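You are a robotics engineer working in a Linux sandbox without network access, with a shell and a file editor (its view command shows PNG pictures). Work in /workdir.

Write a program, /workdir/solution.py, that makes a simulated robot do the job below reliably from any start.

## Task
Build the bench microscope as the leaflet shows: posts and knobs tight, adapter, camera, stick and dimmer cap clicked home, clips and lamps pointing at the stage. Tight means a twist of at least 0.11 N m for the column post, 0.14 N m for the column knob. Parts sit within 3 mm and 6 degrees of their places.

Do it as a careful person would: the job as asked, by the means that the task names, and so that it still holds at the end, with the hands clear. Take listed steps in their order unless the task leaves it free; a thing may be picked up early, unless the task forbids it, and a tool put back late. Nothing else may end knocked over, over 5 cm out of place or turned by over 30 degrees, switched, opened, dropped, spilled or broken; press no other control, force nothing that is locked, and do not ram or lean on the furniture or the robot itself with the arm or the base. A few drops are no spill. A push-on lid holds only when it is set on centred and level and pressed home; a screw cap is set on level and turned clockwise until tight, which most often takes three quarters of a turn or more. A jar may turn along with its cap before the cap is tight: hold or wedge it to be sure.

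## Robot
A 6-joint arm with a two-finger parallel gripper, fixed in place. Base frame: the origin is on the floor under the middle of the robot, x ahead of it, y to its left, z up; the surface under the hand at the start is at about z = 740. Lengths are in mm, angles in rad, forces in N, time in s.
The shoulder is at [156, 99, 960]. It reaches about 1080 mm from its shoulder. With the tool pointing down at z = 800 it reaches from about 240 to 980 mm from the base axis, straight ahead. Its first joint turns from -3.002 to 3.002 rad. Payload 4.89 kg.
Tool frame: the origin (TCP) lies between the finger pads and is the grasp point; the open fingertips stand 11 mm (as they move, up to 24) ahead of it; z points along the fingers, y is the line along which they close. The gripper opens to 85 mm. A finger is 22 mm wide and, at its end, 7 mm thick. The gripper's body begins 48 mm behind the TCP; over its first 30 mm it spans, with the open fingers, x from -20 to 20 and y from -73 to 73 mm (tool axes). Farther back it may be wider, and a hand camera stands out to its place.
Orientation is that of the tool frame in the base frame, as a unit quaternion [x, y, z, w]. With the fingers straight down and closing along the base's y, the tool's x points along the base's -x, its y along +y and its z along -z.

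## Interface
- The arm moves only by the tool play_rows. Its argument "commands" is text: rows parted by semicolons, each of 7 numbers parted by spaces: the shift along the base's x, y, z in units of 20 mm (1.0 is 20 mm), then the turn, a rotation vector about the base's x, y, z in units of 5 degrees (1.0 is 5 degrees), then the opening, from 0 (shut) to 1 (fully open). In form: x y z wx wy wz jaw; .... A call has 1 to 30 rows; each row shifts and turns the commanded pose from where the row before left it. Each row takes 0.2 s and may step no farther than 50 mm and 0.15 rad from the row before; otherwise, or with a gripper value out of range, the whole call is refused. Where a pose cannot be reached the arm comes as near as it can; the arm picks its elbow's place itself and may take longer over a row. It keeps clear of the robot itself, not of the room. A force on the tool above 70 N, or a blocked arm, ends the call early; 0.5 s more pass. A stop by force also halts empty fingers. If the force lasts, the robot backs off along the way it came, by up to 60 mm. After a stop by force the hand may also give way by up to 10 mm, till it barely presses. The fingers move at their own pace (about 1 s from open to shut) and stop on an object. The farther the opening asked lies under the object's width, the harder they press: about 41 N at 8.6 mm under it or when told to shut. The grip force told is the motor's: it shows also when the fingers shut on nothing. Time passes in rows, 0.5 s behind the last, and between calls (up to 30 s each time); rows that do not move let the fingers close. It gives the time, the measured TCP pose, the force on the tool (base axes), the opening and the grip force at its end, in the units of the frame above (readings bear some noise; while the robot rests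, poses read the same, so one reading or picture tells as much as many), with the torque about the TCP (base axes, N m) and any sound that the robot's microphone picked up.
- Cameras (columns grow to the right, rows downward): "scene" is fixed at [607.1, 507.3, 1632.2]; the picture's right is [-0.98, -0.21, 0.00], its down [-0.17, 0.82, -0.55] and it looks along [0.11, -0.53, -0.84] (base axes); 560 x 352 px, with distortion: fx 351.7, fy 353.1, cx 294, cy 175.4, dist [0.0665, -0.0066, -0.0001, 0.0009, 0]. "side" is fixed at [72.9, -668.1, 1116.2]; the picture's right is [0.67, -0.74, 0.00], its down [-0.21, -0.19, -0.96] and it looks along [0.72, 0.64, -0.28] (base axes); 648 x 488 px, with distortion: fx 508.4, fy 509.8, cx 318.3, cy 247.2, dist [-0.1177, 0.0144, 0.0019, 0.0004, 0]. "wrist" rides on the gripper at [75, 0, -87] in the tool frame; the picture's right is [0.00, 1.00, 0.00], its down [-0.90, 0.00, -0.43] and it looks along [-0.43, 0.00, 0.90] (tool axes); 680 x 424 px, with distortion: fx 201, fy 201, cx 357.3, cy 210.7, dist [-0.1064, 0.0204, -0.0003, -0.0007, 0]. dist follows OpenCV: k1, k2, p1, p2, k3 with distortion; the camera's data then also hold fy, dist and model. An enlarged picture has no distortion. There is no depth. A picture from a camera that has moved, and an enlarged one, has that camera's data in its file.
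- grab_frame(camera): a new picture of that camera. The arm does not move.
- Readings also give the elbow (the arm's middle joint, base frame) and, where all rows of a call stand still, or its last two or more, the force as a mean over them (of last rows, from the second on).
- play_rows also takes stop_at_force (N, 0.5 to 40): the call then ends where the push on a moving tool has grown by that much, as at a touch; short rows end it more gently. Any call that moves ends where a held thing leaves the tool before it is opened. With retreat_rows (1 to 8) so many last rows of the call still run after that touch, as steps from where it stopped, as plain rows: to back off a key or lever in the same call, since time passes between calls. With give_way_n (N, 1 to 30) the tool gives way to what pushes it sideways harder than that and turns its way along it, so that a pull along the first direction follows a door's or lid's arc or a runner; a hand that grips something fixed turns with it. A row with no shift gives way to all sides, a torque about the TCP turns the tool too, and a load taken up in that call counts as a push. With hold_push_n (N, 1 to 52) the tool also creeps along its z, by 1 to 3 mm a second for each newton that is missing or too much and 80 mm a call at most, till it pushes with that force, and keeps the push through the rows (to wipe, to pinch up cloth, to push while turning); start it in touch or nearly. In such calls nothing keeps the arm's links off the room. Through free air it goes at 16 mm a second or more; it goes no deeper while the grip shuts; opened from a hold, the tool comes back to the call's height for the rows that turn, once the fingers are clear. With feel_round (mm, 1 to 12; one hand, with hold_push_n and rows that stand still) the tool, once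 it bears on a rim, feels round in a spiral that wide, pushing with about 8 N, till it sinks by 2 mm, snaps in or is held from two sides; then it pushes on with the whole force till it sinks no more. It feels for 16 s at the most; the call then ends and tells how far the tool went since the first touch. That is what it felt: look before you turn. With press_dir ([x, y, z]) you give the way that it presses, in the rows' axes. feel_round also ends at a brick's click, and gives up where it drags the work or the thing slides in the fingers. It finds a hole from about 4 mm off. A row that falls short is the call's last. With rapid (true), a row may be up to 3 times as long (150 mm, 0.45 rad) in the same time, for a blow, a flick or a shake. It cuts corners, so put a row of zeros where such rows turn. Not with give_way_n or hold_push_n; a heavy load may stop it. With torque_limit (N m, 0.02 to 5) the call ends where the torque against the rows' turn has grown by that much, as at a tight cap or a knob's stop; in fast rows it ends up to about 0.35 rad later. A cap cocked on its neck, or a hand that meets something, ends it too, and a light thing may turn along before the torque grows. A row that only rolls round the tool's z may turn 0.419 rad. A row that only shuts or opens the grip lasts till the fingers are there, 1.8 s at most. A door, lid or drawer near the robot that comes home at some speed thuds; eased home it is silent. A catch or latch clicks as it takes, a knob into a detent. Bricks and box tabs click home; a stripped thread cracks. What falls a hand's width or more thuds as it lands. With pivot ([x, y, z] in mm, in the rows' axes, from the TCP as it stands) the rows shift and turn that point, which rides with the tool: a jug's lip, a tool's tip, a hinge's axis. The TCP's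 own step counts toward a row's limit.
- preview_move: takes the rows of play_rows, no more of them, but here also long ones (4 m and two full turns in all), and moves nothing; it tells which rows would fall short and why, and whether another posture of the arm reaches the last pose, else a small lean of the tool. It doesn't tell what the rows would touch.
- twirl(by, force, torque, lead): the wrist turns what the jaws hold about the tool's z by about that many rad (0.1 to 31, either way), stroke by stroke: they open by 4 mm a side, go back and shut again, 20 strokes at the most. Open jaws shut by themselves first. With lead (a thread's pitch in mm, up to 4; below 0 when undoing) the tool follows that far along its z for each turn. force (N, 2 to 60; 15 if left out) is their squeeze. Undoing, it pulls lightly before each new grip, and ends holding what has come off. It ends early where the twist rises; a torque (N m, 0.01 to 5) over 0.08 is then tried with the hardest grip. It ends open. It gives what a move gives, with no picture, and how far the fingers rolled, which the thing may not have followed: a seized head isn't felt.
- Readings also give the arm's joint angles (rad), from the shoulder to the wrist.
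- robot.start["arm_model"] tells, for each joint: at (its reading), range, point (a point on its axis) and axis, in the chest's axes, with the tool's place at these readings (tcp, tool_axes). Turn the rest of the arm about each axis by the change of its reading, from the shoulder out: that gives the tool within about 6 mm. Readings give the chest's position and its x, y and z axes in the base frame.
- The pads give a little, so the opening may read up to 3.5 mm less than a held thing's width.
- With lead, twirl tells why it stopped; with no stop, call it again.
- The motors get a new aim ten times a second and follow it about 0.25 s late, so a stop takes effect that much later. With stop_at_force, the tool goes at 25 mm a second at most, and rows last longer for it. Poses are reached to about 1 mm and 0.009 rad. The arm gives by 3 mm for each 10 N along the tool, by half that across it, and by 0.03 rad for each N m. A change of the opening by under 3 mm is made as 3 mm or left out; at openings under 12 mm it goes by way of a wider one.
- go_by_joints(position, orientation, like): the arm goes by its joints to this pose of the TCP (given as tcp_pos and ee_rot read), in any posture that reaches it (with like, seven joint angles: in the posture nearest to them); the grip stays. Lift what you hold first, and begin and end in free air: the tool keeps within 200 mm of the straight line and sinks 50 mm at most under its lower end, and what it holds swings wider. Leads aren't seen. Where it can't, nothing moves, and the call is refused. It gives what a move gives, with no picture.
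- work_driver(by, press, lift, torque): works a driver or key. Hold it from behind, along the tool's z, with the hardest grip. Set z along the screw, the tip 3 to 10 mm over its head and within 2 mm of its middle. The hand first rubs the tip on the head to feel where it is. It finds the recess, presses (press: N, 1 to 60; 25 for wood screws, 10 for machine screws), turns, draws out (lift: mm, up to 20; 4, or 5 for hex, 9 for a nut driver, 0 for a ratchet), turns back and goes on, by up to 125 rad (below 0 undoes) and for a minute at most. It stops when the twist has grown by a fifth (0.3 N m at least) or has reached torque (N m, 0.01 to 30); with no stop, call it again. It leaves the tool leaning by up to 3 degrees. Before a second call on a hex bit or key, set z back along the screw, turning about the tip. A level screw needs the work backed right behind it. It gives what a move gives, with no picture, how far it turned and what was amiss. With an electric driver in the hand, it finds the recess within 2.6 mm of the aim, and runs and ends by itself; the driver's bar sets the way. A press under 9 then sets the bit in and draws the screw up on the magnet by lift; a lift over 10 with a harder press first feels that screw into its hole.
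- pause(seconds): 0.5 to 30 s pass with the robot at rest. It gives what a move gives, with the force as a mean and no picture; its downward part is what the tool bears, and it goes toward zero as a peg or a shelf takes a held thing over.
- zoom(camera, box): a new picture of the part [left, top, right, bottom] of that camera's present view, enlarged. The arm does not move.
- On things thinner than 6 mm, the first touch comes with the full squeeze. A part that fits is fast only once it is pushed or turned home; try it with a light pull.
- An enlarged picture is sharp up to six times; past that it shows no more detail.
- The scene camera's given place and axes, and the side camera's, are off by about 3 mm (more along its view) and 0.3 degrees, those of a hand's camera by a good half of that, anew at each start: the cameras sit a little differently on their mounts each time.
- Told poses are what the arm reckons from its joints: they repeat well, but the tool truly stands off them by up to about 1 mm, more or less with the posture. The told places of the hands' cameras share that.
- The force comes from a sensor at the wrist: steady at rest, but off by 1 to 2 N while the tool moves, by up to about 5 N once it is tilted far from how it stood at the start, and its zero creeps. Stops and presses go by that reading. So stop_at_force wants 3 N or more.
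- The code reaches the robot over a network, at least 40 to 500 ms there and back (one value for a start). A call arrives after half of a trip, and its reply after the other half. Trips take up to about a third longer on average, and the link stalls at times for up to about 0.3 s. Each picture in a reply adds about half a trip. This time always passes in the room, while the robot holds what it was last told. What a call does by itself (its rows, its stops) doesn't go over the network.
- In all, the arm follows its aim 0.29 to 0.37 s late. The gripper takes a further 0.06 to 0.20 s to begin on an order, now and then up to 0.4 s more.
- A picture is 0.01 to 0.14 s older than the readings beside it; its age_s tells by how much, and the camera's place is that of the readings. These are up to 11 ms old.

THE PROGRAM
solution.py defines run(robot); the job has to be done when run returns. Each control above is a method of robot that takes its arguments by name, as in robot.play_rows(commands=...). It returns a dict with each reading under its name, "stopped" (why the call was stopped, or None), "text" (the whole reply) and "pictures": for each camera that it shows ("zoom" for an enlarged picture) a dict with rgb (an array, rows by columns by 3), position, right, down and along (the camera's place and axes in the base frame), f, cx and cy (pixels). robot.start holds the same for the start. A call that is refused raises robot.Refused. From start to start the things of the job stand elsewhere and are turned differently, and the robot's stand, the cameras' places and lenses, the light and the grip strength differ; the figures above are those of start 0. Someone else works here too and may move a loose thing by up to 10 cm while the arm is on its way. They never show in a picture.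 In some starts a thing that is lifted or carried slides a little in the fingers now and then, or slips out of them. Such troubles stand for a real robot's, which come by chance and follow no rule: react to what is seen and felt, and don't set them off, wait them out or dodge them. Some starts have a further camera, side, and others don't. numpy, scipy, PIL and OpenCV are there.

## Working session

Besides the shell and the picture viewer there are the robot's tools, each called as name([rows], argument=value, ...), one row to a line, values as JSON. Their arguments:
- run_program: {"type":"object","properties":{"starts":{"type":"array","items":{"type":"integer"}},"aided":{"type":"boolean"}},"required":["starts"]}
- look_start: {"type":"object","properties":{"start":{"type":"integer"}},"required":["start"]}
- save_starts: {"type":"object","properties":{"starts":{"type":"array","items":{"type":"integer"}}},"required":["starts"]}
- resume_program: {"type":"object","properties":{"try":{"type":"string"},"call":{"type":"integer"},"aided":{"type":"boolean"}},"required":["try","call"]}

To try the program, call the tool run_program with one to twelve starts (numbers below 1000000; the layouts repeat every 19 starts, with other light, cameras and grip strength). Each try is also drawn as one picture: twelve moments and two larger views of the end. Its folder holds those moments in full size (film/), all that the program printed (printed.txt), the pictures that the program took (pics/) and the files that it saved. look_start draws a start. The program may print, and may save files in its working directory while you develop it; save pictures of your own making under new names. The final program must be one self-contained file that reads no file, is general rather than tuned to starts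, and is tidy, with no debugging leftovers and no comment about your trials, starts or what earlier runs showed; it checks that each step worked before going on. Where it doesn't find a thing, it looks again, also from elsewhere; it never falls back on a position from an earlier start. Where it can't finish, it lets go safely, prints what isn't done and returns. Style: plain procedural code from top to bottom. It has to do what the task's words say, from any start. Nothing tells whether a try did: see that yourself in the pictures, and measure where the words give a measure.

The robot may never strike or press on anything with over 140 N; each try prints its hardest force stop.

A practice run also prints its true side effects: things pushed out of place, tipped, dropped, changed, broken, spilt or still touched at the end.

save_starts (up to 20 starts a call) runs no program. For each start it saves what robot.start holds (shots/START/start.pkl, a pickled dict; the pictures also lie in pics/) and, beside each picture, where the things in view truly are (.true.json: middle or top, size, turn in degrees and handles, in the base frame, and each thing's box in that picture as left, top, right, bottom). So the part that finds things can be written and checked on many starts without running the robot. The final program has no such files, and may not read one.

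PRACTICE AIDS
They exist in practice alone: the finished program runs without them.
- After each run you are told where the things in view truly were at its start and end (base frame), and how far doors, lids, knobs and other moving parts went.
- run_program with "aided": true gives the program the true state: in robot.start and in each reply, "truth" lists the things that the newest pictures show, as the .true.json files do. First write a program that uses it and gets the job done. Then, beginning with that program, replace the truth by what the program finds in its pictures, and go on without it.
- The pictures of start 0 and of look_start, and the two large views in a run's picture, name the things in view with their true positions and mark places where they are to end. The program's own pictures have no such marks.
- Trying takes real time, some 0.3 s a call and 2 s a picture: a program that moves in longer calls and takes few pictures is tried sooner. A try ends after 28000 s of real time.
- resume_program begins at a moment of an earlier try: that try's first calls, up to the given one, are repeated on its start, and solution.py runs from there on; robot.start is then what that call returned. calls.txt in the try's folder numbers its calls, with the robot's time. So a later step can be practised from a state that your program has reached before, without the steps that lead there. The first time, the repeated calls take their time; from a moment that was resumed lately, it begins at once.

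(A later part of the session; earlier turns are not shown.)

run_program(starts=[0,2,3,5,6,7,8,9,10])

```text
start 0: the program ran to its end; ended at 95 s after 60 calls; force stops 0; side effects: none; picture: runs/017_start0/film.png
truly, at the start (base frame, mm): stage plate middle [650.0, 93.0, 760.0], turned -88.0 degrees; stage clip middle [657.0, 246.0, 753.0], turned 101.0 degrees; spacer tube middle [786.0, 325.0, 753.0], turned 3.0 degrees; stage clip middle [584.0, 151.0, 753.0], turned 80.0 degrees; spacer tube middle [922.0, 169.0, 777.0], turned 171.0 degrees; lens arm middle [808.0, 108.0, 765.0], turned -90.0 degrees; ring light middle [755.0, -220.0, 764.0], turned -90.0 degrees; zoom lens middle [943.0, -408.0, 761.0], turned -96.0 degrees; small monitor middle [847.0, -232.0, 787.0], turned -90.0 degrees; side lamp middle [881.0, -296.0, 784.0], turned 65.0 degrees; side lamp middle [806.0, -444.0, 749.0], turned -81.0 degrees; column post middle [855.0, 250.0, 800.0], turned 180.0 degrees; column post middle [855.0, 206.0, 800.0], turned 180.0 degrees; column knob middle [742.0, 221.0, 760.0], turned -92.0 degrees; column knob middle [689.0, 181.0, 760.0], turned 120.0 degrees; mount adapter middle [754.0, -377.0, 759.0], turned 180.0 degrees
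truly, at the end (base frame, mm): stage plate middle [650.0, 93.0, 760.0], turned -88.0 degrees; stage clip middle [657.0, 246.0, 753.0], turned 101.0 degrees; spacer tube middle [786.0, 325.0, 753.0], turned 3.0 degrees; stage clip middle [584.0, 151.0, 753.0], turned 80.0 degrees; spacer tube middle [922.0, 169.0, 777.0], turned 171.0 degrees; lens arm middle [808.0, 108.0, 765.0], turned -90.0 degrees; ring light middle [755.0, -220.0, 764.0], turned -90.0 degrees; zoom lens middle [943.0, -408.0, 761.0], turned -96.0 degrees; small monitor middle [847.0, -232.0, 787.0], turned -90.0 degrees; side lamp middle [881.0, -296.0, 784.0], turned 65.0 degrees; side lamp middle [806.0, -444.0, 749.0], turned -81.0 degrees; column post middle [855.0, 250.0, 800.0], turned 180.0 degrees; column post middle [855.0, 206.0, 800.0], turned 180.0 degrees; column knob middle [742.0, 221.0, 760.0], turned -92.0 degrees; column knob middle [689.0, 181.0, 760.0], turned 120.0 degrees; mount adapter middle [754.0, -377.0, 759.0], turned 180.0 degrees
test cut short: sweep only

start 2: the program ran to its end; ended at 82 s after 60 calls; force stops 0; side effects: none; picture: runs/017_start2/film.png
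truly, at the start (base frame, mm): stage plate middle [650.0, 193.0, 760.0], turned -88.0 degrees; stage clip middle [574.0, 311.0, 749.0], turned -143.0 degrees; spacer tube middle [648.0, 426.0, 753.0], turned 1.0 degrees; stage clip middle [552.0, 191.0, 748.0], turned -136.0 degrees; spacer tube middle [664.0, 266.0, 785.0], turned -177.0 degrees; lens arm middle [808.0, 208.0, 765.0], turned -90.0 degrees; ring light middle [755.0, -120.0, 764.0], turned -90.0 degrees; zoom lens middle [692.0, -196.0, 790.0], turned 64.0 degrees; small monitor middle [847.0, -132.0, 787.0], turned -90.0 degrees; side lamp middle [928.0, -137.0, 776.0], turned 109.0 degrees; side lamp middle [882.0, -243.0, 784.0], turned -99.0 degrees; column post middle [855.0, 350.0, 800.0], turned 180.0 degrees; column post middle [855.0, 306.0, 800.0], turned 180.0 degrees; column knob middle [720.0, 346.0, 760.0], turned 180.0 degrees; column knob middle [720.0, 286.0, 760.0], turned 180.0 degrees; mount adapter middle [755.0, -277.0, 759.0], turned 180.0 degrees
truly, at the end (base frame, mm): stage plate middle [650.0, 193.0, 760.0], turned -88.0 degrees; stage clip middle [574.0, 311.0, 749.0], turned -143.0 degrees; spacer tube middle [648.0, 426.0, 753.0], turned 1.0 degrees; stage clip middle [552.0, 191.0, 748.0], turned -136.0 degrees; spacer tube middle [664.0, 266.0, 785.0], turned -177.0 degrees; lens arm middle [808.0, 208.0, 765.0], turned -90.0 degrees; ring light middle [755.0, -120.0, 764.0], turned -90.0 degrees; zoom lens middle [692.0, -196.0, 790.0], turned 64.0 degrees; small monitor middle [847.0, -132.0, 787.0], turned -90.0 degrees; side lamp middle [928.0, -137.0, 776.0], turned 109.0 degrees; side lamp middle [882.0, -243.0, 784.0], turned -99.0 degrees; column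 post middle [855.0, 350.0, 800.0], turned 180.0 degrees; column post middle [855.0, 306.0, 800.0], turned 180.0 degrees; column knob middle [720.0, 346.0, 760.0], turned 180.0 degrees; column knob middle [720.0, 286.0, 760.0], turned 180.0 degrees; mount adapter middle [755.0, -277.0, 759.0], turned 180.0 degrees
test cut short: sweep only

start 3: the program ran to its end; ended at 87 s after 60 calls; force stops 0; side effects: none; picture: runs/017_start3/film.png
truly, at the start (base frame, mm): stage plate middle [550.0, 193.0, 760.0], turned -88.0 degrees; stage clip middle [489.0, 365.0, 751.0], turned -73.0 degrees; spacer tube middle [686.0, 323.0, 785.0], turned 24.0 degrees; stage clip middle [481.0, 302.0, 752.0], turned 161.0 degrees; spacer tube middle [483.0, 81.0, 785.0], turned 132.0 degrees; lens arm middle [708.0, 208.0, 765.0], turned -90.0 degrees; ring light middle [655.0, -120.0, 764.0], turned -90.0 degrees; zoom lens middle [819.0, -129.0, 782.0], turned -78.0 degrees; small monitor middle [747.0, -132.0, 787.0], turned -90.0 degrees; side lamp middle [712.0, -211.0, 784.0], turned -77.0 degrees; side lamp middle [796.0, -250.0, 776.0], turned -157.0 degrees; column post middle [755.0, 350.0, 800.0], turned -180.0 degrees; column post middle [755.0, 306.0, 800.0], turned -180.0 degrees; column knob middle [619.0, 373.0, 760.0], turned 48.0 degrees; column knob middle [620.0, 286.0, 760.0], turned -180.0 degrees; mount adapter middle [655.0, -277.0, 759.0], turned -180.0 degrees
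truly, at the end (base frame, mm): stage plate middle [550.0, 193.0, 760.0], turned -88.0 degrees; stage clip middle [489.0, 365.0, 751.0], turned -73.0 degrees; spacer tube middle [686.0, 323.0, 785.0], turned 24.0 degrees; stage clip middle [481.0, 302.0, 752.0], turned 161.0 degrees; spacer tube middle [483.0, 81.0, 785.0], turned 132.0 degrees; lens arm middle [708.0, 208.0, 765.0], turned -90.0 degrees; ring light middle [655.0, -120.0, 764.0], turned -90.0 degrees; zoom lens middle [819.0, -129.0, 782.0], turned -78.0 degrees; small monitor middle [747.0, -132.0, 787.0], turned -90.0 degrees; side lamp middle [712.0, -211.0, 784.0], turned -77.0 degrees; side lamp middle [796.0, -250.0, 776.0], turned -157.0 degrees; column post middle [755.0, 350.0, 800.0], turned -180.0 degrees; column post middle [755.0, 306.0, 800.0], turned -180.0 degrees; column knob middle [619.0, 373.0, 760.0], turned 48.0 degrees; column knob middle [620.0, 286.0, 760.0], turned -180.0 degrees; mount adapter middle [655.0, -277.0, 759.0], turned -180.0 degrees
test cut short: sweep only

start 5: the program ran to its end; ended at 87 s after 60 calls; force stops 0; side effects: none; picture: runs/017_start5/film.png
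truly, at the start (base frame, mm): stage plate middle [600.0, 193.0, 760.0], turned -88.0 degrees; stage clip middle [596.0, 373.0, 751.0], turned -58.0 degrees; spacer tube middle [872.0, 382.0, 777.0], turned 36.0 degrees; stage clip middle [535.0, 270.0, 753.0], turned 78.0 degrees; spacer tube middle [860.0, 184.0, 777.0], turned -25.0 degrees; lens arm middle [758.0, 208.0, 765.0], turned -90.0 degrees; ring light middle [858.0, -163.0, 760.0], turned 83.0 degrees; zoom lens middle [745.0, -223.0, 790.0], turned -173.0 degrees; small monitor middle [797.0, -132.0, 787.0], turned -90.0 degrees; side lamp middle [798.0, -222.0, 786.0], turned -180.0 degrees; side lamp middle [798.0, -282.0, 786.0], turned 180.0 degrees; column post middle [805.0, 350.0, 800.0], turned -180.0 degrees; column post middle [805.0, 306.0, 800.0], turned -180.0 degrees; column knob middle [724.0, 314.0, 760.0], turned 0.0 degrees; column knob middle [624.0, 277.0, 760.0], turned -8.0 degrees; mount adapter middle [631.0, -257.0, 759.0], turned 86.0 degrees
truly, at the end (base frame, mm): stage plate middle [600.0, 193.0, 760.0], turned -88.0 degrees; stage clip middle [596.0, 373.0, 751.0], turned -58.0 degrees; spacer tube middle [872.0, 382.0, 777.0], turned 36.0 degrees; stage clip middle [535.0, 270.0, 753.0], turned 78.0 degrees; spacer tube middle [860.0, 184.0, 777.0], turned -25.0 degrees; lens arm middle [758.0, 208.0, 765.0], turned -90.0 degrees; ring light middle [858.0, -163.0, 760.0], turned 83.0 degrees; zoom lens middle [745.0, -223.0, 790.0], turned -173.0 degrees; small monitor middle [797.0, -132.0, 787.0], turned -90.0 degrees; side lamp middle [798.0, -222.0, 786.0], turned -180.0 degrees; side lamp middle [798.0, -282.0, 786.0], turned 180.0 degrees; column post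 middle [805.0, 350.0, 800.0], turned -180.0 degrees; column post middle [805.0, 306.0, 800.0], turned -180.0 degrees; column knob middle [724.0, 314.0, 760.0], turned 0.0 degrees; column knob middle [624.0, 277.0, 760.0], turned -8.0 degrees; mount adapter middle [631.0, -257.0, 759.0], turned 86.0 degrees
test cut short: sweep only

start 6: the program ran to its end; ended at 82 s after 60 calls; force stops 0; side effects: none; picture: runs/017_start6/film.png
truly, at the start (base frame, mm): stage plate middle [700.0, 93.0, 760.0], turned -88.0 degrees; stage clip middle [721.0, 280.0, 752.0], turned -90.0 degrees; spacer tube middle [959.0, 278.0, 777.0], turned 25.0 degrees; stage clip middle [731.0, 195.0, 753.0], turned -131.0 degrees; spacer tube middle [640.0, 236.0, 785.0], turned -180.0 degrees; lens arm middle [858.0, 108.0, 765.0], turned -90.0 degrees; ring light middle [957.0, -171.0, 760.0], turned 180.0 degrees; zoom lens middle [797.0, -241.0, 790.0], turned 109.0 degrees; small monitor middle [897.0, -232.0, 787.0], turned -90.0 degrees; side lamp middle [936.0, -244.0, 784.0], turned 159.0 degrees; side lamp middle [953.0, -367.0, 776.0], turned -7.0 degrees; column post middle [905.0, 250.0, 800.0], turned 180.0 degrees; column post middle [905.0, 206.0, 800.0], turned 180.0 degrees; column knob middle [857.0, 288.0, 752.0], turned -171.0 degrees; column knob middle [770.0, 186.0, 760.0], turned 180.0 degrees; mount adapter middle [748.0, -349.0, 759.0], turned -19.0 degrees
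truly, at the end (base frame, mm): stage plate middle [700.0, 93.0, 760.0], turned -88.0 degrees; stage clip middle [721.0, 280.0, 752.0], turned -90.0 degrees; spacer tube middle [959.0, 278.0, 777.0], turned 25.0 degrees; stage clip middle [731.0, 195.0, 753.0], turned -131.0 degrees; spacer tube middle [640.0, 236.0, 785.0], turned -180.0 degrees; lens arm middle [858.0, 108.0, 765.0], turned -90.0 degrees; ring light middle [957.0, -171.0, 760.0], turned 180.0 degrees; zoom lens middle [797.0, -241.0, 790.0], turned 109.0 degrees; small monitor middle [897.0, -232.0, 787.0], turned -90.0 degrees; side lamp middle [936.0, -244.0, 784.0], turned 159.0 degrees; side lamp middle [953.0, -367.0, 776.0], turned -7.0 degrees; column post middle [905.0, 250.0, 800.0], turned 180.0 degrees; column post middle [905.0, 206.0, 800.0], turned 180.0 degrees; column knob middle [857.0, 288.0, 752.0], turned -171.0 degrees; column knob middle [770.0, 186.0, 760.0], turned 180.0 degrees; mount adapter middle [748.0, -349.0, 759.0], turned -19.0 degrees
test cut short: sweep only

start 7: the program ran to its end; ended at 96 s after 60 calls; force stops 0; side effects: none; picture: runs/017_start7/film.png
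truly, at the start (base frame, mm): stage plate middle [550.0, 193.0, 760.0], turned -88.0 degrees; stage clip middle [607.0, 341.0, 753.0], turned -153.0 degrees; spacer tube middle [699.0, 435.0, 753.0], turned -178.0 degrees; stage clip middle [495.0, 305.0, 753.0], turned 67.0 degrees; spacer tube middle [707.0, 297.0, 785.0], turned -6.0 degrees; lens arm middle [708.0, 208.0, 765.0], turned -90.0 degrees; ring light middle [806.0, 5.0, 761.0], turned 9.0 degrees; zoom lens middle [655.0, -204.0, 790.0], turned -90.0 degrees; small monitor middle [747.0, -132.0, 787.0], turned -90.0 degrees; side lamp middle [748.0, -222.0, 786.0], turned -180.0 degrees; side lamp middle [702.0, -256.0, 784.0], turned 121.0 degrees; column post middle [755.0, 350.0, 800.0], turned -180.0 degrees; column post middle [755.0, 306.0, 800.0], turned -180.0 degrees; column knob middle [652.0, 393.0, 753.0], turned -175.0 degrees; column knob middle [620.0, 286.0, 760.0], turned -180.0 degrees; mount adapter middle [626.0, -293.0, 759.0], turned -61.0 degrees
truly, at the end (base frame, mm): stage plate middle [550.0, 193.0, 760.0], turned -88.0 degrees; stage clip middle [607.0, 341.0, 753.0], turned -153.0 degrees; spacer tube middle [699.0, 435.0, 753.0], turned -178.0 degrees; stage clip middle [495.0, 305.0, 753.0], turned 67.0 degrees; spacer tube middle [707.0, 297.0, 785.0], turned -6.0 degrees; lens arm middle [708.0, 208.0, 765.0], turned -90.0 degrees; ring light middle [806.0, 5.0, 761.0], turned 9.0 degrees; zoom lens middle [655.0, -204.0, 790.0], turned -90.0 degrees; small monitor middle [747.0, -132.0, 787.0], turned -90.0 degrees; side lamp middle [748.0, -222.0, 786.0], turned -180.0 degrees; side lamp middle [702.0, -256.0, 784.0], turned 121.0 degrees; column post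 middle [755.0, 350.0, 800.0], turned -180.0 degrees; column post middle [755.0, 306.0, 800.0], turned -180.0 degrees; column knob middle [652.0, 393.0, 753.0], turned -175.0 degrees; column knob middle [620.0, 286.0, 760.0], turned -180.0 degrees; mount adapter middle [626.0, -293.0, 759.0], turned -61.0 degrees
test cut short: sweep only

start 8: the program ran to its end; ended at 98 s after 60 calls; force stops 0; side effects: none; picture: runs/017_start8/film.png
truly, at the start (base frame, mm): stage plate middle [600.0, 93.0, 760.0], turned -88.0 degrees; stage clip middle [536.0, 242.0, 756.0], turned -34.0 degrees; spacer tube middle [860.0, 281.0, 777.0], turned 179.0 degrees; stage clip middle [586.0, 180.0, 761.0], turned 56.0 degrees; spacer tube middle [734.0, 329.0, 753.0], turned -1.0 degrees; lens arm middle [758.0, 108.0, 765.0], turned -90.0 degrees; ring light middle [824.0, -91.0, 764.0], turned -91.0 degrees; zoom lens middle [683.0, -380.0, 790.0], turned 117.0 degrees; small monitor middle [797.0, -232.0, 787.0], turned -90.0 degrees; side lamp middle [750.0, -304.0, 784.0], turned -103.0 degrees; side lamp middle [745.0, -348.0, 784.0], turned -170.0 degrees; column post middle [805.0, 250.0, 800.0], turned 180.0 degrees; column post middle [805.0, 206.0, 800.0], turned 180.0 degrees; column knob middle [629.0, 233.0, 760.0], turned -100.0 degrees; column knob middle [670.0, 186.0, 760.0], turned 180.0 degrees; mount adapter middle [618.0, -397.0, 759.0], turned -98.0 degrees
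truly, at the end (base frame, mm): stage plate middle [600.0, 93.0, 760.0], turned -88.0 degrees; stage clip middle [536.0, 242.0, 756.0], turned -34.0 degrees; spacer tube middle [860.0, 281.0, 777.0], turned 179.0 degrees; stage clip middle [586.0, 180.0, 761.0], turned 56.0 degrees; spacer tube middle [734.0, 329.0, 753.0], turned -1.0 degrees; lens arm middle [758.0, 108.0, 765.0], turned -90.0 degrees; ring light middle [824.0, -91.0, 764.0], turned -91.0 degrees; zoom lens middle [683.0, -380.0, 790.0], turned 117.0 degrees; small monitor middle [797.0, -232.0, 787.0], turned -90.0 degrees; side lamp middle [750.0, -304.0, 784.0], turned -103.0 degrees; side lamp middle [745.0, -348.0, 784.0], turned -170.0 degrees; column post middle [805.0, 250.0, 800.0], turned 180.0 degrees; column post middle [805.0, 206.0, 800.0], turned 180.0 degrees; column knob middle [629.0, 233.0, 760.0], turned -100.0 degrees; column knob middle [670.0, 186.0, 760.0], turned 180.0 degrees; mount adapter middle [618.0, -397.0, 759.0], turned -98.0 degrees
test cut short: sweep only

start 9: the program ran to its end; ended at 87 s after 60 calls; force stops 0; side effects: none; picture: runs/017_start9/film.png
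truly, at the start (base frame, mm): stage plate middle [550.0, 143.0, 760.0], turned -88.0 degrees; stage clip middle [489.0, 309.0, 751.0], turned -47.0 degrees; spacer tube middle [825.0, 98.0, 777.0], turned 21.0 degrees; stage clip middle [551.0, 279.0, 753.0], turned 120.0 degrees; spacer tube middle [707.0, 279.0, 785.0], turned 139.0 degrees; lens arm middle [708.0, 158.0, 765.0], turned -90.0 degrees; ring light middle [770.0, -85.0, 764.0], turned 142.0 degrees; zoom lens middle [593.0, -328.0, 790.0], turned 124.0 degrees; small monitor middle [747.0, -182.0, 787.0], turned -90.0 degrees; side lamp middle [789.0, -207.0, 784.0], turned 6.0 degrees; side lamp middle [810.0, -298.0, 776.0], turned 57.0 degrees; column post middle [755.0, 300.0, 800.0], turned 180.0 degrees; column post middle [755.0, 256.0, 800.0], turned 180.0 degrees; column knob middle [613.0, 350.0, 753.0], turned 26.0 degrees; column knob middle [620.0, 236.0, 760.0], turned 180.0 degrees; mount adapter middle [689.0, -324.0, 759.0], turned 43.0 degrees
truly, at the end (base frame, mm): stage plate middle [550.0, 143.0, 760.0], turned -88.0 degrees; stage clip middle [489.0, 309.0, 751.0], turned -47.0 degrees; spacer tube middle [825.0, 98.0, 777.0], turned 21.0 degrees; stage clip middle [551.0, 279.0, 753.0], turned 120.0 degrees; spacer tube middle [707.0, 279.0, 785.0], turned 139.0 degrees; lens arm middle [708.0, 158.0, 765.0], turned -90.0 degrees; ring light middle [770.0, -85.0, 764.0], turned 142.0 degrees; zoom lens middle [593.0, -328.0, 790.0], turned 124.0 degrees; small monitor middle [747.0, -182.0, 787.0], turned -90.0 degrees; side lamp middle [789.0, -207.0, 784.0], turned 6.0 degrees; side lamp middle [810.0, -298.0, 776.0], turned 57.0 degrees; column post middle [755.0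, 300.0, 800.0], turned 180.0 degrees; column post middle [755.0, 256.0, 800.0], turned 180.0 degrees; column knob middle [613.0, 350.0, 753.0], turned 26.0 degrees; column knob middle [620.0, 236.0, 760.0], turned 180.0 degrees; mount adapter middle [689.0, -324.0, 759.0], turned 43.0 degrees
test cut short: sweep only

start 10: the program ran to its end; ended at 86 s after 60 calls; force stops 0; side effects: none; picture: runs/017_start10/film.png
truly, at the start (base frame, mm): stage plate middle [650.0, 93.0, 760.0], turned -88.0 degrees; stage clip middle [648.0, 259.0, 753.0], turned 128.0 degrees; spacer tube middle [746.0, 229.0, 785.0], turned 77.0 degrees; stage clip middle [554.0, 186.0, 748.0], turned 118.0 degrees; spacer tube middle [863.0, -1.0, 785.0], turned 118.0 degrees; lens arm middle [808.0, 108.0, 765.0], turned -90.0 degrees; ring light middle [744.0, -221.0, 764.0], turned -91.0 degrees; zoom lens middle [738.0, -294.0, 790.0], turned 34.0 degrees; small monitor middle [847.0, -232.0, 787.0], turned -90.0 degrees; side lamp middle [921.0, -254.0, 776.0], turned 83.0 degrees; side lamp middle [894.0, -437.0, 755.0], turned -130.0 degrees; column post middle [855.0, 250.0, 800.0], turned 180.0 degrees; column post middle [855.0, 206.0, 800.0], turned 180.0 degrees; column knob middle [729.0, 277.0, 760.0], turned 81.0 degrees; column knob middle [694.0, 229.0, 760.0], turned 94.0 degrees; mount adapter middle [748.0, -367.0, 759.0], turned -178.0 degrees
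truly, at the end (base frame, mm): stage plate middle [650.0, 93.0, 760.0], turned -88.0 degrees; stage clip middle [648.0, 259.0, 753.0], turned 128.0 degrees; spacer tube middle [746.0, 229.0, 785.0], turned 77.0 degrees; stage clip middle [554.0, 186.0, 748.0], turned 118.0 degrees; spacer tube middle [863.0, -1.0, 785.0], turned 118.0 degrees; lens arm middle [808.0, 108.0, 765.0], turned -90.0 degrees; ring light middle [744.0, -221.0, 764.0], turned -91.0 degrees; zoom lens middle [738.0, -294.0, 790.0], turned 34.0 degrees; small monitor middle [847.0, -232.0, 787.0], turned -90.0 degrees; side lamp middle [921.0, -254.0, 776.0], turned 83.0 degrees; side lamp middle [894.0, -437.0, 755.0], turned -130.0 degrees; column post middle [855.0, 250.0, 800.0], turned 180.0 degrees; column post middle [855.0, 206.0, 800.0], turned 180.0 degrees; column knob middle [729.0, 277.0, 760.0], turned 81.0 degrees; column knob middle [694.0, 229.0, 760.0], turned 94.0 degrees; mount adapter middle [748.0, -367.0, 759.0], turned -178.0 degrees
test cut short: sweep only
```

```bash
cd /workdir; ls dev; ls runs; wc -l dev/[0-9]*.py
```

```text
10_head.py
20_solids.py
30_parts.py
35_vision.py
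36_search.py
40_arm.py
45_room.py
50_move.py
55_look.py
60_grasp.py
70_work.py
build.sh
cal.pkl
cal0.pkl
cs.pkl
cs.py
cs2.py
cu.py
dimfit.py
dims.py
e.py
e0.py
e1.py
ed.py
exp.py
geo.py
gt.py
lg.sh
lib.py
limits.txt
m1.py
m2.py
m3.py
m4.py
mont.py
old_solids.py
ortho.py
prof.py
pv.py
resume.txt
rp.py
t1.py
t2.py
t3.py
t4.py
tail.py
tri.py
x0.py
x1.py
002_start0
003_start0
004_start0
005_start0
006_start1
006_start2
006_start3
006_start4
007_start10
007_start11
007_start12
007_start5
007_start6
007_start7
007_start8
007_start9
008_start13
008_start14
008_start15
008_start16
008_start17
008_start18
008_start19
009_start0
010_start0
011_start0
011_start4
012_start1
013_start1
013_start12
013_start3
013_start4
014_start4
015_start1
016_start1
017_start0
017_start10
017_start2
017_start3
017_start5
017_start6
017_start7
017_start8
017_start9
   89 dev/10_head.py
  131 dev/20_solids.py
  178 dev/30_parts.py
  237 dev/35_vision.py
  121 dev/36_search.py
   49 dev/40_arm.py
  114 dev/45_room.py
  132 dev/50_move.py
  208 dev/55_look.py
  168 dev/60_grasp.py
  350 dev/70_work.py
 1777 total
```

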